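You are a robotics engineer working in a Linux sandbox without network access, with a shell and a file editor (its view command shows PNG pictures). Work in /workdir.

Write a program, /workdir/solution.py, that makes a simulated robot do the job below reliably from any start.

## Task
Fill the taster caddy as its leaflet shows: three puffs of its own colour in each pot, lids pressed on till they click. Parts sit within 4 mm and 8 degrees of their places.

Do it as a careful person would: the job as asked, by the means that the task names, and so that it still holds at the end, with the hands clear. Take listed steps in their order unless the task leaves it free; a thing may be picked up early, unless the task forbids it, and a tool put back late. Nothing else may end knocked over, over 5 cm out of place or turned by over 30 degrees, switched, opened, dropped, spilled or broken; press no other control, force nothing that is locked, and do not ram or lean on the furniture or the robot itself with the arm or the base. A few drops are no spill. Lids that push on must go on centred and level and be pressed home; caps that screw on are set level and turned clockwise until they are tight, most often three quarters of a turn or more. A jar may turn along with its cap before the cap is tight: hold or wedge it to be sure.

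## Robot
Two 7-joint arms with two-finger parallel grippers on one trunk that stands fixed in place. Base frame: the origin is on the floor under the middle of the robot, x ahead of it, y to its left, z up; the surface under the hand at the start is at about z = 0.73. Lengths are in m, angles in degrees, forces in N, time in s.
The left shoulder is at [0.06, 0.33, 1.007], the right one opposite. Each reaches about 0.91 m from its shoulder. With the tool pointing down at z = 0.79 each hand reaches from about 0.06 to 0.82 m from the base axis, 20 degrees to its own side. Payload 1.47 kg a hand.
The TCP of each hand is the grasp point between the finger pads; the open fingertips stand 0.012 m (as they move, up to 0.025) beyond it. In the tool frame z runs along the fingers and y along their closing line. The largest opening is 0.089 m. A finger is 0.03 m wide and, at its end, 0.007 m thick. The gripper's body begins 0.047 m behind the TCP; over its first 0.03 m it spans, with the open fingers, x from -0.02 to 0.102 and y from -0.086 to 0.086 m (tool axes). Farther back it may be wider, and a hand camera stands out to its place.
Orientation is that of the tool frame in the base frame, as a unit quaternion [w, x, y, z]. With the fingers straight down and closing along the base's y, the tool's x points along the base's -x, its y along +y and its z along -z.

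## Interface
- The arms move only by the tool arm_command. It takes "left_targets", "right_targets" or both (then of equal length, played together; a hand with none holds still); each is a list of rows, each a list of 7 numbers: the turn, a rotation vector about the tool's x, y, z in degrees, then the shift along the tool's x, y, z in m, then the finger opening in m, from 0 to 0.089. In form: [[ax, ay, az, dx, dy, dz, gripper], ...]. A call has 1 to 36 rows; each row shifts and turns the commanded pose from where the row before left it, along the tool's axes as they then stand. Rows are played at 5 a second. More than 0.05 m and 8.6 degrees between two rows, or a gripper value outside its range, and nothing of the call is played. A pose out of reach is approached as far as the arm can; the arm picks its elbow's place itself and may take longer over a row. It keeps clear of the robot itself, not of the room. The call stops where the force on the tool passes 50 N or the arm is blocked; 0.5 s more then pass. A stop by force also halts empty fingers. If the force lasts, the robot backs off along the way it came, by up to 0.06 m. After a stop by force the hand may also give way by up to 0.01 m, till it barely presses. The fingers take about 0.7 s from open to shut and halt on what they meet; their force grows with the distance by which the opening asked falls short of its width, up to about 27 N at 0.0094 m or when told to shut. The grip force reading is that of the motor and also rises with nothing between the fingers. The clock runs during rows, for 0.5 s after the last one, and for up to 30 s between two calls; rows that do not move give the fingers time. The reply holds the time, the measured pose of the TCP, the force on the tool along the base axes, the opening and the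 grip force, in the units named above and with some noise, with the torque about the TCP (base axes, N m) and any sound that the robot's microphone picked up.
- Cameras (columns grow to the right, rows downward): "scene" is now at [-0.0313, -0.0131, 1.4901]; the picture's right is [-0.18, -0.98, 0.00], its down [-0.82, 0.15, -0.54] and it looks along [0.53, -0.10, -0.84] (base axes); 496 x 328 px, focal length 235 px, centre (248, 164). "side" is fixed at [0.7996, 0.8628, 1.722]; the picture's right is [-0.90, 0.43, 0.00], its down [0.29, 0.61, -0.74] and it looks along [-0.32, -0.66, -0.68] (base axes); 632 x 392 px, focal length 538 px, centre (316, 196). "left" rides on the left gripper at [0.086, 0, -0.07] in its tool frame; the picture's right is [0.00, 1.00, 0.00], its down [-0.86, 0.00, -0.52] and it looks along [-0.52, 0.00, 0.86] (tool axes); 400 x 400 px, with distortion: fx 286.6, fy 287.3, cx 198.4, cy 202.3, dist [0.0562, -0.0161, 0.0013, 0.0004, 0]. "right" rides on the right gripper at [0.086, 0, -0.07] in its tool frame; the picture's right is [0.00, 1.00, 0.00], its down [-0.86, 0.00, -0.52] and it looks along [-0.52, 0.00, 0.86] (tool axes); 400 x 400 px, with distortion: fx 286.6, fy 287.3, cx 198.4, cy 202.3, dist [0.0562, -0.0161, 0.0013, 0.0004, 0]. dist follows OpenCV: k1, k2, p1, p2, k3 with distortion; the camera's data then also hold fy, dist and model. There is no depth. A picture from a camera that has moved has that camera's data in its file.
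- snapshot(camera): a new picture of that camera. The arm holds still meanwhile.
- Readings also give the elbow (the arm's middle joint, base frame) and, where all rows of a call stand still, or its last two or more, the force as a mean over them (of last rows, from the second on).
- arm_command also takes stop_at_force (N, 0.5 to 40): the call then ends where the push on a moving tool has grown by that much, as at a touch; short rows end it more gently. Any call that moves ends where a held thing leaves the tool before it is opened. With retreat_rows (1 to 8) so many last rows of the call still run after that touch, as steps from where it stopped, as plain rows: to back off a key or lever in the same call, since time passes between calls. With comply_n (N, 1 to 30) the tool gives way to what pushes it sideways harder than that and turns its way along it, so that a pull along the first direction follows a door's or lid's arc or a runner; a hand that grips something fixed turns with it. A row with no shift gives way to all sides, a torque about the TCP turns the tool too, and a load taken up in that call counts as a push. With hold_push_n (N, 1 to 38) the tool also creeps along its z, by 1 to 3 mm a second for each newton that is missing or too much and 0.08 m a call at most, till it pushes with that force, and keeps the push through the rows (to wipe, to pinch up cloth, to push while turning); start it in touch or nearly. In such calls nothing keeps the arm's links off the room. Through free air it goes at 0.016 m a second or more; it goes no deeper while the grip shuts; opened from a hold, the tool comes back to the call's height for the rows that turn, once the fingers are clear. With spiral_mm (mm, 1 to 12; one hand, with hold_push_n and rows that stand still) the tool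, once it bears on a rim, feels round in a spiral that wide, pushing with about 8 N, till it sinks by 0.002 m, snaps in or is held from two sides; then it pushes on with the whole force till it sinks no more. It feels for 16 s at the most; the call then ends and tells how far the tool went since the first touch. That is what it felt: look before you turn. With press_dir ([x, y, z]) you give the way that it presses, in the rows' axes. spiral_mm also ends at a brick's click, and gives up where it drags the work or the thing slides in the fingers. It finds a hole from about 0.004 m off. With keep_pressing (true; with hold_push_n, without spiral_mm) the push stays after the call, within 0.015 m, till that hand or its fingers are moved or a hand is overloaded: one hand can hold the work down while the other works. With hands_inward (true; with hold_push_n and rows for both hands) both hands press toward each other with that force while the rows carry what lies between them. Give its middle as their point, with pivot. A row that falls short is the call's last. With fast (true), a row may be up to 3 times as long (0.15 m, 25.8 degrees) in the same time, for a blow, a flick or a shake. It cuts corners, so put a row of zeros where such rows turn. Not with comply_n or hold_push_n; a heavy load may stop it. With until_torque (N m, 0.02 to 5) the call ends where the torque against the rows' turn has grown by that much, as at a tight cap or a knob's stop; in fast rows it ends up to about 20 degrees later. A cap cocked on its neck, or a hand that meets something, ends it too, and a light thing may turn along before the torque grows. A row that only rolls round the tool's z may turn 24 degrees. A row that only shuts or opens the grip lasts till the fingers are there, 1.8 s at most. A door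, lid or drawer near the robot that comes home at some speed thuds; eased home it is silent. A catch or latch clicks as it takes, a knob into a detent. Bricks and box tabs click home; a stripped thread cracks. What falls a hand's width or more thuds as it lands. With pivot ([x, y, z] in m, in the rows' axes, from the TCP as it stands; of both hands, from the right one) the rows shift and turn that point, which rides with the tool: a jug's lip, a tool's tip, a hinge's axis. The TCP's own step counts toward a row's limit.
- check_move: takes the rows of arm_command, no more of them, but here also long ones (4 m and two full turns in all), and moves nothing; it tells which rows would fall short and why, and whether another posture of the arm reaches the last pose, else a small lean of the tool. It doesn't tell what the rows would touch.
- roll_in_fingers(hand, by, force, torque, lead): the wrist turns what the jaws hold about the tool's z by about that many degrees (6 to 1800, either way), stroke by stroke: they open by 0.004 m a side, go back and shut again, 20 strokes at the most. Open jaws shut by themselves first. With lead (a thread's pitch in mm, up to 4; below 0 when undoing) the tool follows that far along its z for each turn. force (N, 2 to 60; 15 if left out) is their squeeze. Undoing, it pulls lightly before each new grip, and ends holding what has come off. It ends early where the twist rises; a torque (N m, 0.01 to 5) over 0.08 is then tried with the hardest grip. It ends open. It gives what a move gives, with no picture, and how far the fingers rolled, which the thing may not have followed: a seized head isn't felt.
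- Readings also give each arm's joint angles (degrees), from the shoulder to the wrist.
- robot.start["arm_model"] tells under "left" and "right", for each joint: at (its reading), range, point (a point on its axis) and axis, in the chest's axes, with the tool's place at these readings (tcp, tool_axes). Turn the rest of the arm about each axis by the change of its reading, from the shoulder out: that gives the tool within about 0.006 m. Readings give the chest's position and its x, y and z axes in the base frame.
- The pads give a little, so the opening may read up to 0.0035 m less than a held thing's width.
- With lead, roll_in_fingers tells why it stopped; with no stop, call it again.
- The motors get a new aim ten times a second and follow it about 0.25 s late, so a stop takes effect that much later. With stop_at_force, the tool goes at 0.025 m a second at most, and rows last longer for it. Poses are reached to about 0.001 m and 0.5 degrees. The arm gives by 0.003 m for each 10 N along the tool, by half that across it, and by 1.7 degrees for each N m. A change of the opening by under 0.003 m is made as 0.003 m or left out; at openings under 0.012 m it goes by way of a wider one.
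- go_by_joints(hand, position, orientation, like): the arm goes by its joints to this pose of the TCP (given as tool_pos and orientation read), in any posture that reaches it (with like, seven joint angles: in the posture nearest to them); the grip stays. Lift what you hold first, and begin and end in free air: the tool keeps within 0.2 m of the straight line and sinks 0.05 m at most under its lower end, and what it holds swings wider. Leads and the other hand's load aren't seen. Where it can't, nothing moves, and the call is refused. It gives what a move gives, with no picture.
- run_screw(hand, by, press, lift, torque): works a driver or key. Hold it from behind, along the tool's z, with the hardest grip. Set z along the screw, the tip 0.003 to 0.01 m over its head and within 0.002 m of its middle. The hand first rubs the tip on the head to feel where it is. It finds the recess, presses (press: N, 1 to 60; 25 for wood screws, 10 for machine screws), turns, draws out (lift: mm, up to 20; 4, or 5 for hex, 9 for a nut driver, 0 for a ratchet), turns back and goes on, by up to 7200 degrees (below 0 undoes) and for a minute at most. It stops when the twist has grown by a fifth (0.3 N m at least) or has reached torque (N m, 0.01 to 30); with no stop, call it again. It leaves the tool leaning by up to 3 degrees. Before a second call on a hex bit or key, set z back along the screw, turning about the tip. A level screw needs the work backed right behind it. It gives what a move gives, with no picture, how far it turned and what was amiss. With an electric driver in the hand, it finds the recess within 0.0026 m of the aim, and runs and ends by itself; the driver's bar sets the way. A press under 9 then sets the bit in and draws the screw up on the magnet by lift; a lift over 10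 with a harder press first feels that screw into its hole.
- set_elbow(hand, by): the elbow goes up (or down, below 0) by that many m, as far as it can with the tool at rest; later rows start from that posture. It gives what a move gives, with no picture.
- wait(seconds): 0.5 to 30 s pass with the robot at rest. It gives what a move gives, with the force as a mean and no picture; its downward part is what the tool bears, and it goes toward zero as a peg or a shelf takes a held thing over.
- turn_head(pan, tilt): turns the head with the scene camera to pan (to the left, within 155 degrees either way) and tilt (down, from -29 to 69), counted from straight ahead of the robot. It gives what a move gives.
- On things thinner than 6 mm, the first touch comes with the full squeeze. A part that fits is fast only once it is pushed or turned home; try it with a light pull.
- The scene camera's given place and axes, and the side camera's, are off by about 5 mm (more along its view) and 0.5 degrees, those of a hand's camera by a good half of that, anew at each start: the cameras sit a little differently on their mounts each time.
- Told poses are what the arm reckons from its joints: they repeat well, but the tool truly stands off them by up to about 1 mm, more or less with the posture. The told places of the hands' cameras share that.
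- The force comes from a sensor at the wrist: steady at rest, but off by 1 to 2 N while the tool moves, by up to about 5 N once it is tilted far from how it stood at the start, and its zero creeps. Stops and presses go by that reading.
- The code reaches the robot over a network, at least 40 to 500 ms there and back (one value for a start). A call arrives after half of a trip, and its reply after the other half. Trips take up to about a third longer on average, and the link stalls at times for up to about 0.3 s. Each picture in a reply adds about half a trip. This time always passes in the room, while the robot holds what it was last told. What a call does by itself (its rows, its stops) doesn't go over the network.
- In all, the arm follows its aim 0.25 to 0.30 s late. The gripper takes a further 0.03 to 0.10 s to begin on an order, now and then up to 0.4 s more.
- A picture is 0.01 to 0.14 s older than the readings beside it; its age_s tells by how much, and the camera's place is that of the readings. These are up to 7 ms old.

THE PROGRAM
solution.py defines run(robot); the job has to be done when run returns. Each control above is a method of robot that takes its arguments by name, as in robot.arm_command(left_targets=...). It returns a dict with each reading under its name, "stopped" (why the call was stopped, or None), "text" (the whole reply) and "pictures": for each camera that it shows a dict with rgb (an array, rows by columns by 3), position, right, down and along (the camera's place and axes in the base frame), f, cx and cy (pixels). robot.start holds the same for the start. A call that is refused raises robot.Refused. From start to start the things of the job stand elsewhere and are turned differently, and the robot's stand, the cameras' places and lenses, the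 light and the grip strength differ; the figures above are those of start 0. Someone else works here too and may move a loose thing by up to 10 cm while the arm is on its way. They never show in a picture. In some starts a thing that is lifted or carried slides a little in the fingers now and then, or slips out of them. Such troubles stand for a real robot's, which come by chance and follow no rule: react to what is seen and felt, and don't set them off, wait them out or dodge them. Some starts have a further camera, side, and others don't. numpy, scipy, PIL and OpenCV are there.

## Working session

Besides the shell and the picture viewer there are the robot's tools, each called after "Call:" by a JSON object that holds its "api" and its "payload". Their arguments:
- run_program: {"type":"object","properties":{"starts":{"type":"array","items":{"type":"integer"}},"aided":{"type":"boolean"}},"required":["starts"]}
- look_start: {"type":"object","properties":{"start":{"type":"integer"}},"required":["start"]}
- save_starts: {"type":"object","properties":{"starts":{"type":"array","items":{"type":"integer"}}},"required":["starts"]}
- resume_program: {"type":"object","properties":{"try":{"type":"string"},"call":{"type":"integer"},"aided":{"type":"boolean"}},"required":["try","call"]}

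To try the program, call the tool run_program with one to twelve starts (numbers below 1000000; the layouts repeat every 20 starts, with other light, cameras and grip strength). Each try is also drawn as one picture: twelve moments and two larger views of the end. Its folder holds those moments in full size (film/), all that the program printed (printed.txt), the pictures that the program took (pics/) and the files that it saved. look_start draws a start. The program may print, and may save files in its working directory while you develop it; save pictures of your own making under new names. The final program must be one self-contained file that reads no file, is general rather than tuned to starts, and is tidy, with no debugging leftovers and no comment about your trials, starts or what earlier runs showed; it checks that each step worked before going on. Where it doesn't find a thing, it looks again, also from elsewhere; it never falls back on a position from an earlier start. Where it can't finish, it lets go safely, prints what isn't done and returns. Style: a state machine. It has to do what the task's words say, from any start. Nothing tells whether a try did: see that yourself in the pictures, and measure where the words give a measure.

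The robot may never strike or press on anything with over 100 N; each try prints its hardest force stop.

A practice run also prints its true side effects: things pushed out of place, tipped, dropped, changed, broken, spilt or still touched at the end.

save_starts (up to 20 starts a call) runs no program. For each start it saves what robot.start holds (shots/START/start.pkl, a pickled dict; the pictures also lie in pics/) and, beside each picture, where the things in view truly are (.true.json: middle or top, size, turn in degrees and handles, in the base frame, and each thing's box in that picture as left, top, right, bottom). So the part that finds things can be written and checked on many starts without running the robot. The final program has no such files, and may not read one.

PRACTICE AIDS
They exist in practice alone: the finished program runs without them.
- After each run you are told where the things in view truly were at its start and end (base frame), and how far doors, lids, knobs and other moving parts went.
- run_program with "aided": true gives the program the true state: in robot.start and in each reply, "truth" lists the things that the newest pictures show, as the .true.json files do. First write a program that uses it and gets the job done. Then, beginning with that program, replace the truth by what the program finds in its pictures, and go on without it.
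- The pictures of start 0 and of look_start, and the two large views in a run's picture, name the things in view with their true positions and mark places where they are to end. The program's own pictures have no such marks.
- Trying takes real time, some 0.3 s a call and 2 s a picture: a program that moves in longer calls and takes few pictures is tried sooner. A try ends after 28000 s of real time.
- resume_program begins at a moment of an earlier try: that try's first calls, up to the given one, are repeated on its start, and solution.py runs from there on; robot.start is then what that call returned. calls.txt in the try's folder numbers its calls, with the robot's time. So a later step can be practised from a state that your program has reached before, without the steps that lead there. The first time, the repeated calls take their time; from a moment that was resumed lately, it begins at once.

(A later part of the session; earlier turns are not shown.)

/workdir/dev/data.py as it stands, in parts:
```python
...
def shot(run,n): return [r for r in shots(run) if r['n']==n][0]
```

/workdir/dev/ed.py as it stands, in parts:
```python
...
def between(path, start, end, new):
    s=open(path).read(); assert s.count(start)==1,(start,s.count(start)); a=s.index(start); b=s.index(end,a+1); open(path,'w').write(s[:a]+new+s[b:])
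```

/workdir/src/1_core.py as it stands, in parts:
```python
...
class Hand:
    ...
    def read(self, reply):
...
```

Call:
{"api": "run_program", "payload": {"starts": [42,49,46,44,48,10,11,15,17,18], "aided": true}}

```text
start 42: the program ran to its end; ended at 934 s after 580 calls; force stops 0; side effects: none; picture: runs/030_start42/film.png
truly, at the start (base frame, m): cheese pot middle [0.667, -0.4, 0.756], turned 133.0 degrees; cheese puff middle [0.54, 0.357, 0.75], turned 48.0 degrees; cheese puff middle [0.499, 0.305, 0.75], turned -173.0 degrees; cheese puff middle [0.567, 0.319, 0.75], turned 59.0 degrees; chilli pot middle [0.42, 0.014, 0.756], turned 56.0 degrees; chilli puff middle [0.531, 0.292, 0.75], turned 155.0 degrees; chilli puff middle [0.514, 0.247, 0.75], turned 119.0 degrees; chilli puff middle [0.572, 0.275, 0.75], turned -62.0 degrees; seaweed pot middle [0.475, -0.27, 0.756], turned 60.0 degrees; seaweed puff middle [0.601, 0.344, 0.75], turned 173.0 degrees; seaweed puff middle [0.621, 0.285, 0.75], turned 153.0 degrees; seaweed puff middle [0.58, 0.233, 0.75], turned -161.0 degrees; taster sign middle [0.674, -0.23, 0.773], turned -90.0 degrees; yellow pot lid middle [0.651, -0.147, 0.743], turned -1.0 degrees; red pot lid middle [0.399, -0.092, 0.743], turned -115.0 degrees; green pot lid middle [0.53, -0.367, 0.743], turned 132.0 degrees
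truly, at the end (base frame, m): cheese pot middle [0.575, 0.097, 0.76], turned -176.0 degrees; cheese puff middle [0.54, 0.357, 0.75], turned 48.0 degrees; cheese puff middle [0.499, 0.305, 0.75], turned -173.0 degrees; cheese puff middle [0.567, 0.319, 0.75], turned 59.0 degrees; chilli pot middle [0.576, 0.021, 0.76], turned 46.0 degrees; chilli puff middle [0.531, 0.292, 0.75], turned 155.0 degrees; chilli puff middle [0.514, 0.247, 0.75], turned 119.0 degrees; chilli puff middle [0.572, 0.275, 0.75], turned -62.0 degrees; seaweed pot middle [0.578, -0.056, 0.76], turned 81.0 degrees; seaweed puff middle [0.601, 0.344, 0.75], turned 173.0 degrees; seaweed puff middle [0.622, 0.285, 0.75], turned 153.0 degrees; seaweed puff middle [0.58, 0.233, 0.75], turned -161.0 degrees; taster sign middle [0.635, 0.021, 0.777], turned -90.0 degrees; yellow pot lid middle [0.575, 0.097, 0.775], turned 9.0 degrees; red pot lid middle [0.576, 0.021, 0.775], turned -124.0 degrees; green pot lid middle [0.578, -0.056, 0.775], turned 162.0 degrees
16 of 16

start 49: the program ran to its end; ended at 765 s after 525 calls; force stops 0; side effects: none; picture: runs/030_start49/film.png
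truly, at the start (base frame, m): cheese pot middle [0.324, -0.472, 0.753], turned -108.0 degrees; cheese puff middle [0.44, 0.307, 0.75], turned 48.0 degrees; cheese puff middle [0.399, 0.255, 0.75], turned -173.0 degrees; cheese puff middle [0.467, 0.269, 0.75], turned 59.0 degrees; chilli pot middle [0.554, -0.366, 0.756], turned 2.0 degrees; chilli puff middle [0.431, 0.242, 0.75], turned 155.0 degrees; chilli puff middle [0.414, 0.197, 0.75], turned 119.0 degrees; chilli puff middle [0.472, 0.225, 0.75], turned -62.0 degrees; seaweed pot middle [0.364, -0.386, 0.756], turned -142.0 degrees; seaweed puff middle [0.501, 0.294, 0.75], turned 173.0 degrees; seaweed puff middle [0.521, 0.235, 0.75], turned 153.0 degrees; seaweed puff middle [0.48, 0.183, 0.75], turned -161.0 degrees; taster sign middle [0.574, -0.28, 0.773], turned -90.0 degrees; yellow pot lid middle [0.334, -0.021, 0.743], turned 176.0 degrees; red pot lid middle [0.32, -0.301, 0.743], turned 93.0 degrees; green pot lid middle [0.483, -0.395, 0.743], turned -90.0 degrees
truly, at the end (base frame, m): cheese pot middle [0.476, 0.047, 0.76], turned -38.0 degrees; cheese puff middle [0.44, 0.307, 0.75], turned 48.0 degrees; cheese puff middle [0.399, 0.255, 0.75], turned -173.0 degrees; cheese puff middle [0.467, 0.269, 0.75], turned 59.0 degrees; chilli pot middle [0.477, -0.03, 0.76], turned 31.0 degrees; chilli puff middle [0.431, 0.242, 0.75], turned 155.0 degrees; chilli puff middle [0.414, 0.197, 0.75], turned 119.0 degrees; chilli puff middle [0.472, 0.225, 0.75], turned -62.0 degrees; seaweed pot middle [0.476, -0.106, 0.76], turned -102.0 degrees; seaweed puff middle [0.501, 0.294, 0.75], turned 173.0 degrees; seaweed puff middle [0.522, 0.235, 0.75], turned 153.0 degrees; seaweed puff middle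 [0.48, 0.183, 0.75], turned -161.0 degrees; taster sign middle [0.542, -0.018, 0.759], turned 103.0 degrees; yellow pot lid middle [0.476, 0.047, 0.775], turned 167.0 degrees; red pot lid middle [0.477, -0.03, 0.775], turned 111.0 degrees; green pot lid middle [0.476, -0.106, 0.775], turned -44.0 degrees
15 of 16

start 46: the program ran to its end; ended at 1031 s after 594 calls; force stops 0; side effects: none; picture: runs/030_start46/film.png
truly, at the start (base frame, m): cheese pot middle [0.296, -0.063, 0.756], turned 46.0 degrees; cheese puff middle [0.39, 0.457, 0.75], turned 48.0 degrees; cheese puff middle [0.349, 0.405, 0.75], turned -173.0 degrees; cheese puff middle [0.417, 0.419, 0.75], turned 59.0 degrees; chilli pot middle [0.549, -0.028, 0.756], turned 142.0 degrees; chilli puff middle [0.381, 0.392, 0.75], turned 155.0 degrees; chilli puff middle [0.364, 0.347, 0.75], turned 119.0 degrees; chilli puff middle [0.422, 0.375, 0.75], turned -62.0 degrees; seaweed pot middle [0.303, -0.162, 0.756], turned 14.0 degrees; seaweed puff middle [0.451, 0.444, 0.75], turned 173.0 degrees; seaweed puff middle [0.472, 0.385, 0.75], turned 153.0 degrees; seaweed puff middle [0.43, 0.333, 0.75], turned -161.0 degrees; taster sign middle [0.524, -0.13, 0.773], turned -90.0 degrees; yellow pot lid middle [0.241, -0.248, 0.743], turned 54.0 degrees; red pot lid middle [0.421, -0.054, 0.743], turned -179.0 degrees; green pot lid middle [0.433, -0.245, 0.743], turned -90.0 degrees
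truly, at the end (base frame, m): cheese pot middle [0.428, 0.196, 0.76], turned 86.0 degrees; cheese puff middle [0.39, 0.457, 0.75], turned 49.0 degrees; cheese puff middle [0.349, 0.405, 0.75], turned -173.0 degrees; cheese puff middle [0.417, 0.419, 0.75], turned 59.0 degrees; chilli pot middle [0.426, 0.12, 0.76], turned 152.0 degrees; chilli puff middle [0.381, 0.392, 0.75], turned 155.0 degrees; chilli puff middle [0.364, 0.347, 0.75], turned 119.0 degrees; chilli puff middle [0.422, 0.375, 0.75], turned -62.0 degrees; seaweed pot middle [0.426, 0.043, 0.76], turned 15.0 degrees; seaweed puff middle [0.451, 0.444, 0.75], turned 173.0 degrees; seaweed puff middle [0.472, 0.385, 0.75], turned 153.0 degrees; seaweed puff middle [0.43, 0.333, 0.75], turned -161.0 degrees; taster sign middle [0.48, 0.119, 0.777], turned 90.0 degrees; yellow pot lid middle [0.428, 0.196, 0.775], turned 104.0 degrees; red pot lid middle [0.426, 0.12, 0.775], turned 161.0 degrees; green pot lid middle [0.426, 0.043, 0.775], turned -71.0 degrees
16 of 16

start 44: the program ran to its end; ended at 721 s after 520 calls; force stops 0; side effects: none; picture: runs/030_start44/film.png
truly, at the start (base frame, m): cheese pot middle [0.392, -0.036, 0.756], turned 36.0 degrees; cheese puff middle [0.49, 0.407, 0.75], turned 48.0 degrees; cheese puff middle [0.449, 0.355, 0.75], turned -173.0 degrees; cheese puff middle [0.517, 0.369, 0.75], turned 59.0 degrees; chilli pot middle [0.403, -0.129, 0.756], turned -60.0 degrees; chilli puff middle [0.481, 0.342, 0.75], turned 155.0 degrees; chilli puff middle [0.464, 0.297, 0.75], turned 119.0 degrees; chilli puff middle [0.522, 0.325, 0.75], turned -62.0 degrees; seaweed pot middle [0.444, -0.31, 0.756], turned -73.0 degrees; seaweed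 puff middle [0.551, 0.394, 0.75], turned 173.0 degrees; seaweed puff middle [0.572, 0.335, 0.75], turned 153.0 degrees; seaweed puff middle [0.53, 0.283, 0.75], turned -161.0 degrees; taster sign middle [0.624, -0.18, 0.773], turned -90.0 degrees; yellow pot lid middle [0.649, -0.303, 0.743], turned 146.0 degrees; red pot lid middle [0.533, -0.205, 0.743], turned -90.0 degrees; green pot lid middle [0.533, -0.295, 0.743], turned -90.0 degrees
truly, at the end (base frame, m): cheese pot middle [0.526, 0.146, 0.76], turned 63.0 degrees; cheese puff middle [0.49, 0.407, 0.75], turned 48.0 degrees; cheese puff middle [0.449, 0.355, 0.75], turned -173.0 degrees; cheese puff middle [0.517, 0.369, 0.75], turned 59.0 degrees; chilli pot middle [0.527, 0.07, 0.76], turned -60.0 degrees; chilli puff middle [0.481, 0.342, 0.75], turned 155.0 degrees; chilli puff middle [0.464, 0.297, 0.75], turned 119.0 degrees; chilli puff middle [0.522, 0.325, 0.75], turned -62.0 degrees; seaweed pot middle [0.525, -0.006, 0.76], turned -42.0 degrees; seaweed puff middle [0.551, 0.394, 0.75], turned 173.0 degrees; seaweed puff middle [0.572, 0.335, 0.75], turned 153.0 degrees; seaweed puff middle [0.53, 0.283, 0.75], turned -161.0 degrees; taster sign middle [0.584, 0.07, 0.777], turned -90.0 degrees; yellow pot lid middle [0.526, 0.146, 0.775], turned 177.0 degrees; red pot lid middle [0.527, 0.07, 0.775], turned -80.0 degrees; green pot lid middle [0.525, -0.006, 0.775], turned -58.0 degrees
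16 of 16

start 48: the program ran to its end; ended at 615 s after 503 calls; force stops 0; side effects: none; picture: runs/030_start48/film.png
truly, at the start (base frame, m): cheese pot middle [0.32, 0.093, 0.756], turned -2.0 degrees; cheese puff middle [0.44, 0.357, 0.75], turned 48.0 degrees; cheese puff middle [0.399, 0.305, 0.75], turned -173.0 degrees; cheese puff middle [0.467, 0.319, 0.75], turned 59.0 degrees; chilli pot middle [0.636, -0.292, 0.753], turned 165.0 degrees; chilli puff middle [0.431, 0.292, 0.75], turned 155.0 degrees; chilli puff middle [0.414, 0.247, 0.75], turned 119.0 degrees; chilli puff middle [0.472, 0.275, 0.75], turned -62.0 degrees; seaweed pot middle [0.349, -0.369, 0.756], turned -145.0 degrees; seaweed puff middle [0.501, 0.344, 0.75], turned 173.0 degrees; seaweed puff middle [0.521, 0.285, 0.75], turned 153.0 degrees; seaweed puff middle [0.48, 0.233, 0.75], turned -161.0 degrees; taster sign middle [0.574, -0.23, 0.773], turned -90.0 degrees; yellow pot lid middle [0.313, 0.002, 0.743], turned 59.0 degrees; red pot lid middle [0.47, -0.221, 0.743], turned 165.0 degrees; green pot lid middle [0.483, -0.345, 0.743], turned -90.0 degrees
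truly, at the end (base frame, m): cheese pot middle [0.476, 0.096, 0.76], turned 6.0 degrees; cheese puff middle [0.44, 0.357, 0.75], turned 48.0 degrees; cheese puff middle [0.399, 0.305, 0.75], turned -173.0 degrees; cheese puff middle [0.467, 0.319, 0.75], turned 59.0 degrees; chilli pot middle [0.477, 0.021, 0.76], turned -162.0 degrees; chilli puff middle [0.431, 0.292, 0.75], turned 155.0 degrees; chilli puff middle [0.414, 0.247, 0.75], turned 119.0 degrees; chilli puff middle [0.472, 0.275, 0.75], turned -62.0 degrees; seaweed pot middle [0.476, -0.056, 0.76], turned -105.0 degrees; seaweed puff middle [0.501, 0.344, 0.75], turned 173.0 degrees; seaweed puff middle [0.522, 0.285, 0.75], turned 153.0 degrees; seaweed puff middle [0.48, 0.233, 0.75], turned -161.0 degrees; taster sign middle [0.42, -0.02, 0.756], turned -50.0 degrees; yellow pot lid middle [0.476, 0.096, 0.775], turned 40.0 degrees; red pot lid middle [0.477, 0.021, 0.775], turned -173.0 degrees; green pot lid middle [0.476, -0.056, 0.775], turned -62.0 degrees
15 of 16

start 10: the program ran to its end; ended at 794 s after 514 calls; force stops 0; side effects: none; picture: runs/030_start10/film.png
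truly, at the start (base frame, m): cheese pot middle [0.402, -0.065, 0.756], turned -56.0 degrees; cheese puff middle [0.49, 0.407, 0.75], turned 48.0 degrees; cheese puff middle [0.449, 0.355, 0.75], turned -173.0 degrees; cheese puff middle [0.517, 0.369, 0.75], turned 59.0 degrees; chilli pot middle [0.44, -0.172, 0.756], turned 143.0 degrees; chilli puff middle [0.481, 0.342, 0.75], turned 155.0 degrees; chilli puff middle [0.464, 0.297, 0.75], turned 119.0 degrees; chilli puff middle [0.522, 0.325, 0.75], turned -62.0 degrees; seaweed pot middle [0.433, -0.295, 0.756], turned -90.0 degrees; seaweed puff middle [0.551, 0.394, 0.75], turned 173.0 degrees; seaweed puff middle [0.572, 0.335, 0.75], turned 153.0 degrees; seaweed puff middle [0.53, 0.283, 0.75], turned -161.0 degrees; taster sign middle [0.624, -0.18, 0.773], turned -90.0 degrees; yellow pot lid middle [0.622, -0.269, 0.743], turned -85.0 degrees; red pot lid middle [0.354, -0.332, 0.743], turned 86.0 degrees; green pot lid middle [0.524, -0.288, 0.743], turned -36.0 degrees
truly, at the end (base frame, m): cheese pot middle [0.526, 0.148, 0.76], turned -24.0 degrees; cheese puff middle [0.49, 0.407, 0.75], turned 48.0 degrees; cheese puff middle [0.449, 0.355, 0.75], turned -173.0 degrees; cheese puff middle [0.517, 0.369, 0.75], turned 59.0 degrees; chilli pot middle [0.526, 0.07, 0.76], turned 153.0 degrees; chilli puff middle [0.481, 0.342, 0.75], turned 155.0 degrees; chilli puff middle [0.464, 0.297, 0.75], turned 119.0 degrees; chilli puff middle [0.522, 0.325, 0.75], turned -62.0 degrees; seaweed pot middle [0.525, -0.006, 0.76], turned -69.0 degrees; seaweed puff middle [0.551, 0.394, 0.75], turned 173.0 degrees; seaweed puff middle [0.572, 0.335, 0.75], turned 153.0 degrees; seaweed puff middle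 [0.53, 0.283, 0.75], turned -161.0 degrees; taster sign middle [0.556, 0.048, 0.774], turned 83.0 degrees; yellow pot lid middle [0.526, 0.148, 0.775], turned 152.0 degrees; red pot lid middle [0.526, 0.07, 0.775], turned 116.0 degrees; green pot lid middle [0.525, -0.006, 0.775], turned -16.0 degrees
15 of 16

start 11: the program ran to its end; ended at 585 s after 463 calls; force stops 0; side effects: none; picture: runs/030_start11/film.png
truly, at the start (base frame, m): cheese pot middle [0.426, -0.152, 0.756], turned 7.0 degrees; cheese puff middle [0.54, 0.357, 0.75], turned 48.0 degrees; cheese puff middle [0.499, 0.305, 0.75], turned -173.0 degrees; cheese puff middle [0.567, 0.319, 0.75], turned 59.0 degrees; chilli pot middle [0.419, -0.06, 0.756], turned -38.0 degrees; chilli puff middle [0.531, 0.292, 0.75], turned 155.0 degrees; chilli puff middle [0.514, 0.247, 0.75], turned 119.0 degrees; chilli puff middle [0.572, 0.275, 0.75], turned -62.0 degrees; seaweed pot middle [0.495, -0.366, 0.756], turned 61.0 degrees; seaweed puff middle [0.601, 0.344, 0.75], turned 173.0 degrees; seaweed puff middle [0.621, 0.285, 0.75], turned 153.0 degrees; seaweed puff middle [0.58, 0.233, 0.75], turned -161.0 degrees; taster sign middle [0.674, -0.23, 0.773], turned -90.0 degrees; yellow pot lid middle [0.663, -0.324, 0.743], turned 21.0 degrees; red pot lid middle [0.615, -0.16, 0.743], turned -125.0 degrees; green pot lid middle [0.524, -0.27, 0.743], turned 84.0 degrees
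truly, at the end (base frame, m): cheese pot middle [0.576, 0.095, 0.76], turned 17.0 degrees; cheese puff middle [0.54, 0.357, 0.75], turned 48.0 degrees; cheese puff middle [0.499, 0.305, 0.75], turned -173.0 degrees; cheese puff middle [0.567, 0.319, 0.75], turned 59.0 degrees; chilli pot middle [0.576, 0.019, 0.76], turned -48.0 degrees; chilli puff middle [0.531, 0.292, 0.75], turned 155.0 degrees; chilli puff middle [0.514, 0.247, 0.75], turned 119.0 degrees; chilli puff middle [0.572, 0.275, 0.75], turned -62.0 degrees; seaweed pot middle [0.575, -0.056, 0.76], turned 90.0 degrees; seaweed puff middle [0.601, 0.344, 0.75], turned 173.0 degrees; seaweed puff middle [0.622, 0.285, 0.75], turned 153.0 degrees; seaweed puff middle [0.58, 0.233, 0.75], turned -161.0 degrees; taster sign middle [0.633, 0.019, 0.777], turned -90.0 degrees; yellow pot lid middle [0.576, 0.095, 0.775], turned -119.0 degrees; red pot lid middle [0.576, 0.019, 0.775], turned -115.0 degrees; green pot lid middle [0.575, -0.056, 0.775], turned 104.0 degrees
16 of 16

start 15: the program ran to its end; ended at 893 s after 549 calls; force stops 0; side effects: none; picture: runs/030_start15/film.png
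truly, at the start (base frame, m): cheese pot middle [0.35, -0.09, 0.756], turned 177.0 degrees; cheese puff middle [0.49, 0.257, 0.75], turned 48.0 degrees; cheese puff middle [0.449, 0.205, 0.75], turned -173.0 degrees; cheese puff middle [0.517, 0.219, 0.75], turned 59.0 degrees; chilli pot middle [0.605, -0.425, 0.756], turned 94.0 degrees; chilli puff middle [0.481, 0.192, 0.75], turned 155.0 degrees; chilli puff middle [0.464, 0.147, 0.75], turned 119.0 degrees; chilli puff middle [0.522, 0.175, 0.75], turned -62.0 degrees; seaweed pot middle [0.401, -0.467, 0.756], turned -64.0 degrees; seaweed puff middle [0.551, 0.244, 0.75], turned 173.0 degrees; seaweed puff middle [0.571, 0.185, 0.75], turned 153.0 degrees; seaweed puff middle [0.53, 0.133, 0.75], turned -161.0 degrees; taster sign middle [0.624, -0.33, 0.773], turned -90.0 degrees; yellow pot lid middle [0.368, -0.32, 0.743], turned 144.0 degrees; red pot lid middle [0.42, -0.193, 0.743], turned -178.0 degrees; green pot lid middle [0.508, -0.469, 0.743], turned 97.0 degrees
truly, at the end (base frame, m): cheese pot middle [0.527, -0.005, 0.76], turned -162.0 degrees; cheese puff middle [0.49, 0.257, 0.75], turned 48.0 degrees; cheese puff middle [0.449, 0.205, 0.75], turned -173.0 degrees; cheese puff middle [0.517, 0.219, 0.75], turned 59.0 degrees; chilli pot middle [0.527, -0.081, 0.76], turned 134.0 degrees; chilli puff middle [0.481, 0.192, 0.75], turned 155.0 degrees; chilli puff middle [0.464, 0.147, 0.75], turned 119.0 degrees; chilli puff middle [0.522, 0.175, 0.75], turned -62.0 degrees; seaweed pot middle [0.53, -0.156, 0.76], turned -23.0 degrees; seaweed puff middle [0.551, 0.244, 0.75], turned 173.0 degrees; seaweed puff middle [0.572, 0.185, 0.75], turned 153.0 degrees; seaweed puff middle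 [0.53, 0.133, 0.75], turned -161.0 degrees; taster sign middle [0.561, -0.067, 0.773], turned -90.0 degrees; yellow pot lid middle [0.527, -0.005, 0.775], turned -175.0 degrees; red pot lid middle [0.527, -0.081, 0.775], turned -179.0 degrees; green pot lid middle [0.53, -0.156, 0.775], turned 138.0 degrees
15 of 16

start 17: the program ran to its end; ended at 765 s after 591 calls; force stops 0; side effects: none; picture: runs/030_start17/film.png
truly, at the start (base frame, m): cheese pot middle [0.648, -0.147, 0.756], turned -112.0 degrees; cheese puff middle [0.49, 0.307, 0.75], turned 48.0 degrees; cheese puff middle [0.449, 0.255, 0.75], turned -173.0 degrees; cheese puff middle [0.517, 0.269, 0.75], turned 59.0 degrees; chilli pot middle [0.335, -0.432, 0.754], turned -84.0 degrees; chilli puff middle [0.481, 0.242, 0.75], turned 155.0 degrees; chilli puff middle [0.464, 0.197, 0.75], turned 119.0 degrees; chilli puff middle [0.522, 0.225, 0.75], turned -62.0 degrees; seaweed pot middle [0.455, -0.389, 0.756], turned -34.0 degrees; seaweed puff middle [0.551, 0.294, 0.75], turned 173.0 degrees; seaweed puff middle [0.571, 0.235, 0.75], turned 153.0 degrees; seaweed puff middle [0.53, 0.183, 0.75], turned -161.0 degrees; taster sign middle [0.624, -0.28, 0.773], turned -90.0 degrees; yellow pot lid middle [0.338, -0.155, 0.742], turned -30.0 degrees; red pot lid middle [0.571, -0.243, 0.743], turned -105.0 degrees; green pot lid middle [0.539, -0.419, 0.743], turned -74.0 degrees
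truly, at the end (base frame, m): cheese pot middle [0.525, 0.046, 0.76], turned -103.0 degrees; cheese puff middle [0.49, 0.307, 0.75], turned 48.0 degrees; cheese puff middle [0.449, 0.255, 0.75], turned -173.0 degrees; cheese puff middle [0.517, 0.269, 0.75], turned 59.0 degrees; chilli pot middle [0.525, -0.031, 0.76], turned -32.0 degrees; chilli puff middle [0.481, 0.242, 0.75], turned 155.0 degrees; chilli puff middle [0.464, 0.197, 0.75], turned 119.0 degrees; chilli puff middle [0.522, 0.225, 0.75], turned -62.0 degrees; seaweed pot middle [0.524, -0.106, 0.76], turned -8.0 degrees; seaweed puff middle [0.551, 0.294, 0.75], turned 173.0 degrees; seaweed puff middle [0.572, 0.235, 0.75], turned 153.0 degrees; seaweed puff middle [0.53, 0.183, 0.75], turned -161.0 degrees; taster sign middle [0.584, -0.03, 0.777], turned -90.0 degrees; yellow pot lid middle [0.525, 0.046, 0.775], turned -20.0 degrees; red pot lid middle [0.525, -0.031, 0.775], turned -115.0 degrees; green pot lid middle [0.524, -0.106, 0.775], turned -30.0 degrees
16 of 16

start 18: the program ran to its end; ended at 802 s after 538 calls; force stops 0; side effects: none; picture: runs/030_start18/film.png
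truly, at the start (base frame, m): cheese pot middle [0.323, -0.133, 0.756], turned -101.0 degrees; cheese puff middle [0.44, 0.407, 0.75], turned 48.0 degrees; cheese puff middle [0.399, 0.355, 0.75], turned -173.0 degrees; cheese puff middle [0.467, 0.369, 0.75], turned 59.0 degrees; chilli pot middle [0.343, 0.07, 0.756], turned 28.0 degrees; chilli puff middle [0.431, 0.342, 0.75], turned 155.0 degrees; chilli puff middle [0.414, 0.297, 0.75], turned 119.0 degrees; chilli puff middle [0.472, 0.325, 0.75], turned -62.0 degrees; seaweed pot middle [0.356, -0.28, 0.756], turned -45.0 degrees; seaweed puff middle [0.501, 0.394, 0.75], turned 173.0 degrees; seaweed puff middle [0.522, 0.335, 0.75], turned 153.0 degrees; seaweed puff middle [0.48, 0.283, 0.75], turned -161.0 degrees; taster sign middle [0.574, -0.18, 0.773], turned -90.0 degrees; yellow pot lid middle [0.344, -0.045, 0.743], turned 5.0 degrees; red pot lid middle [0.464, -0.198, 0.743], turned -54.0 degrees; green pot lid middle [0.483, -0.295, 0.743], turned -90.0 degrees
truly, at the end (base frame, m): cheese pot middle [0.476, 0.147, 0.76], turned -91.0 degrees; cheese puff middle [0.44, 0.407, 0.75], turned 48.0 degrees; cheese puff middle [0.399, 0.355, 0.75], turned -173.0 degrees; cheese puff middle [0.467, 0.369, 0.75], turned 59.0 degrees; chilli pot middle [0.476, 0.07, 0.76], turned 37.0 degrees; chilli puff middle [0.431, 0.342, 0.75], turned 155.0 degrees; chilli puff middle [0.414, 0.297, 0.75], turned 119.0 degrees; chilli puff middle [0.472, 0.325, 0.75], turned -62.0 degrees; seaweed pot middle [0.476, -0.007, 0.76], turned -25.0 degrees; seaweed puff middle [0.501, 0.394, 0.75], turned 173.0 degrees; seaweed puff middle [0.522, 0.335, 0.75], turned 153.0 degrees; seaweed puff middle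 [0.48, 0.283, 0.75], turned -161.0 degrees; taster sign middle [0.533, 0.07, 0.777], turned -90.0 degrees; yellow pot lid middle [0.476, 0.147, 0.775], turned -5.0 degrees; red pot lid middle [0.476, 0.07, 0.775], turned -44.0 degrees; green pot lid middle [0.476, -0.007, 0.775], turned -59.0 degrees
16 of 16
```

```bash
cd /workdir; cat > dev/signsum.sh <<'EOF'
#!/bin/bash
for d in runs/$1_start*; do echo -n "== ${d##*start}: "; grep -v '   feel' $d/log.txt | grep -E '!!|DROPPED|grasp the sign|hand_over' | grep -v -E 'CARRY, the sign: it slipped' | sed -E 's/^\[([0-9]+) [0-9]+s\]//; s/(, )?the sign//; s/#.*//; s/ +/ /g; s/grasp ->//; s/it slipped.*/slip/; s/it is not between.*/miss/; s/hand_over -> CARRY/ok/; s/DROPPED.*/D/; s/!! //' | cut -c1-40 | uniq -c | sed -E 's/^ *1 +//; s/^ *//; s/ *$//' | tr '\n' ';' ; echo; done
EOF
chmod +x dev/signsum.sh; dev/signsum.sh 030; for s in 49 48 10 15; do echo == $s; grep -E 'MOVED|locate|search' runs/030_start$s/log.txt | tail -4 | cut -c1-150; done; ls -la runs/030_*/shots.pkl | awk '{print $5,$9}'
```

```text
== 10: CARRY;D;HAND_OVER;ok;D;8  GRASP: the fingers met something;Not in place:;
== 11: CARRY;D;CARRY;D;SET_RIGHT;HAND_OVER;ok;The caddy is filled.;
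== 15: GRASP, the yellow lid: it is no longer;CARRY;D;GRASP: the fingers met something;SET_RIGHT;HAND_OVER;ok;D;Not in place:;
== 17: GRASP, the green pot: miss;CARRY, the green lid: slip;CARRY;D;CARRY;D;2   CARRY;The caddy is filled.;
== 18: CARRY;D;SET_RIGHT;HAND_OVER;ok;D;SET_RIGHT;HAND_OVER;ok;The caddy is filled.;
== 42: CARRY;D;HAND_OVER;ok;D;HAND_OVER;ok;The caddy is filled.;
== 44: CARRY;D;SET_RIGHT;HAND_OVER;ok;D;SET_RIGHT;HAND_OVER;ok;The caddy is filled.;
== 46: CARRY;D;7  GRASP: the fingers met something;CARRY;D;SET_RIGHT;HAND_OVER;ok;The caddy is filled.;
== 48: CARRY;D;HAND_OVER;ok;D;8  GRASP: no way to grip it;Not in place:;
== 49: GRASP, the green lid: it is no longer t;CARRY;D;SET_RIGHT;HAND_OVER;ok;D;8  GRASP: no way to grip it;Not in place:;
== 49
[498 727s] locate the sign -> GRASP #86 at [ 0.5411 -0.0182  0.759 ] err [-0.9 -0.2  0. ] tilt 4/85
[506 737s] locate the sign -> GRASP #88 at [ 0.5411 -0.0183  0.7589] err [-0.9 -0.3 -0.1] tilt 4/85
[514 746s] locate the sign -> GRASP #90 at [ 0.5409 -0.018   0.7591] err [-1.1  0.   0.1] tilt 4/85
[522 756s] locate the sign -> GRASP #92 at [ 0.5409 -0.0183  0.7593] err [-1.1 -0.3  0.3] tilt 4/85
== 48
[476 585s] locate the sign -> GRASP #83 at [ 0.4204 -0.0206  0.7562] err [ 0.4 -0.6  0.2] tilt 19/105
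[484 593s] locate the sign -> GRASP #85 at [ 0.4204 -0.0208  0.7565] err [ 0.4 -0.8  0.5] tilt 19/105
[492 600s] locate the sign -> GRASP #87 at [ 0.4204 -0.0209  0.7563] err [ 0.4 -0.9  0.3] tilt 19/105
[500 608s] locate the sign -> GRASP #89 at [ 0.4202 -0.0209  0.7564] err [ 0.2 -0.9  0.4] tilt 19/105
== 10
[455 698s] locate the sign -> GRASP #75 at [0.5538 0.048  0.7757] err [-1.2 -1.   1.7] tilt 25/26
[471 722s] locate the sign -> GRASP #77 at [0.5539 0.048  0.7754] err [-2.1 -1.   1.4] tilt 26/26
[487 746s] locate the sign -> GRASP #79 at [0.5542 0.0477 0.7756] err [-1.8 -1.3  1.6] tilt 25/26
[503 770s] locate the sign -> GRASP #81 at [0.5543 0.0478 0.7753] err [-1.7 -1.2  1.3] tilt 26/27
== 15
[417 665s] locate the sign -> GRASP #75 at [ 0.5135 -0.2885  0.7392] err [0.5 0.5 0.2] tilt 0/90
[453 741s]    MOVED taster sign [0.444, 0.009, 0.907] -> [0.561, -0.067, 0.773] tilt 28
[453 741s] locate the sign -> SEARCH #78 at [ 0.5811 -0.0794  0.7769] err [ 20.1 -12.4   3.9] tilt 0/28
[548 889s] search the sign -> GIVEN_UP #108 
39191204 runs/030_start10/shots.pkl
33869016 runs/030_start11/shots.pkl
52271983 runs/030_start15/shots.pkl
47914062 runs/030_start17/shots.pkl
40647341 runs/030_start18/shots.pkl
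53718407 runs/030_start42/shots.pkl
38712229 runs/030_start44/shots.pkl
45986239 runs/030_start46/shots.pkl
43065374 runs/030_start48/shots.pkl
44517155 runs/030_start49/shots.pkl
```

```bash
cd /workdir; python3 - <<'EOF'
exec(open('dev/data.py').read())
from PIL import Image
ims=[]
for r,ns in (('030_start15',(77,78)),('030_start48',(88,89)),('030_start49',(91,92)),('030_start10',(80,81))):
    for n in ns:
        s=shot(r,n); ims.append(Image.fromarray(s['pictures'][s['cam']]['rgb'].astype('uint8')))
c=Image.new('RGB',(1600,800))
for i,im in enumerate(ims): c.paste(im,(400*(i%4),400*(i//4)))
c.save('/tmp/v/m.png')
EOF
cat dev/data.py | head -50
```

```text
import sys, glob, pickle, numpy as np, cv2, os
src = ''.join(open(f).read() for f in sorted(glob.glob('/workdir/src/*.py')))
exec(compile(src, 'src', 'exec'))
np.set_printoptions(suppress=True, linewidth=170)
def white_of(rgb):
    top = rgb.max(-1); pale = (top - rgb.min(-1) < 0.3 * top) & (top < 250)
    pale &= top > np.percentile(top[pale], 50)
    w = np.median(rgb[pale] / rgb[pale].mean(-1, keepdims=True), 0)
    return w
def load(f, mount=np.zeros(6), white=np.ones(3)):
    r = pickle.load(open(f, 'rb')); cam = list(r['pictures'])[0]
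    v = View(r['pictures'][cam], mount, white)
    if cam != 'scene':
        v = v.without([to_world(r['pose'], piece) for side in (1, -1) for piece in finger_parts(r['width'], side)])
    v.r, v.name = r, f
    return v
def truth(run):
    T = {}
    for f in sorted(glob.glob(run + '/*.pkl')):
        for t in pickle.load(open(f, 'rb')).get('truth') or []:
            T[t['name'] if 'puff' not in t['name'] else (t['name'], round(t['centre'][0], 2), round(t['centre'][1], 2))] = t
    return T
RUNS = sorted(glob.glob('/workdir/runs/009_*'), key=lambda s: int(s.split('start')[-1]))
def tile(ims, cols, out):
    h = max(i.shape[0] for i in ims); w = max(i.shape[1] for i in ims)
    ims = [cv2.copyMakeBorder(i, 0, h - i.shape[0], 0, w - i.shape[1], 0) for i in ims]
    while len(ims) % cols: ims.append(np.zeros_like(ims[0]))
    cv2.imwrite(out, np.vstack([np.hstack(ims[i:i + cols]) for i in range(0, len(ims), cols)])[..., ::-1])
def draw(v, feats, pose, centre, half=45, zoom=4, gain=None, fit=None):
    c = v.project(np.array(centre[:3])); x0, y0 = (c - half).round().astype(int)
    M = np.float32([[zoom, 0, (-x0 + .5) * zoom - .5], [0, zoom, (-y0 + .5) * zoom - .5]])
    im = cv2.warpAffine(v.rgb * (0.55 + 0.45 * v.free[..., None]), M, (2 * half * zoom,) * 2, flags=cv2.INTER_CUBIC)
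    im = np.clip(im * (gain or 220 / max(np.percentile(im, 98), 40)), 0, 255).astype(np.uint8)
    for f in feats:
        pts = f.outline(pose, v)[0]
        if not len(pts): continue
        for q in v.project(to_world(pose, pts)) @ M[:, :2].T + M[:, 2]: cv2.circle(im, tuple(int(round(a)) for a in q), 1, (0, 255, 255), -1)
        for q in f.match(pose, v, 2.5)[2] @ M[:, :2].T + M[:, 2]: cv2.circle(im, tuple(int(round(a)) for a in q), 1, (255, 0, 255), -1)
    return im[::-1, ::-1].copy()
def label(im, text):
    cv2.putText(im, text, (3, 12), 0, 0.42, (0, 0, 0), 3); cv2.putText(im, text, (3, 12), 0, 0.42, (255, 255, 0), 1); return im
def calib(run):
    p = run + '/cal.npz'
    return dict(np.load(p))
def loadc(f):
    C = calib(os.path.dirname(f)); v = load(f); s = v.r['side']
    v.remount(C[s]); v.balance(C[s + 'w']); return v
def shots(run):
    out = []
    with open(f'/workdir/runs/{run}/shots.pkl', 'rb') as f:
```

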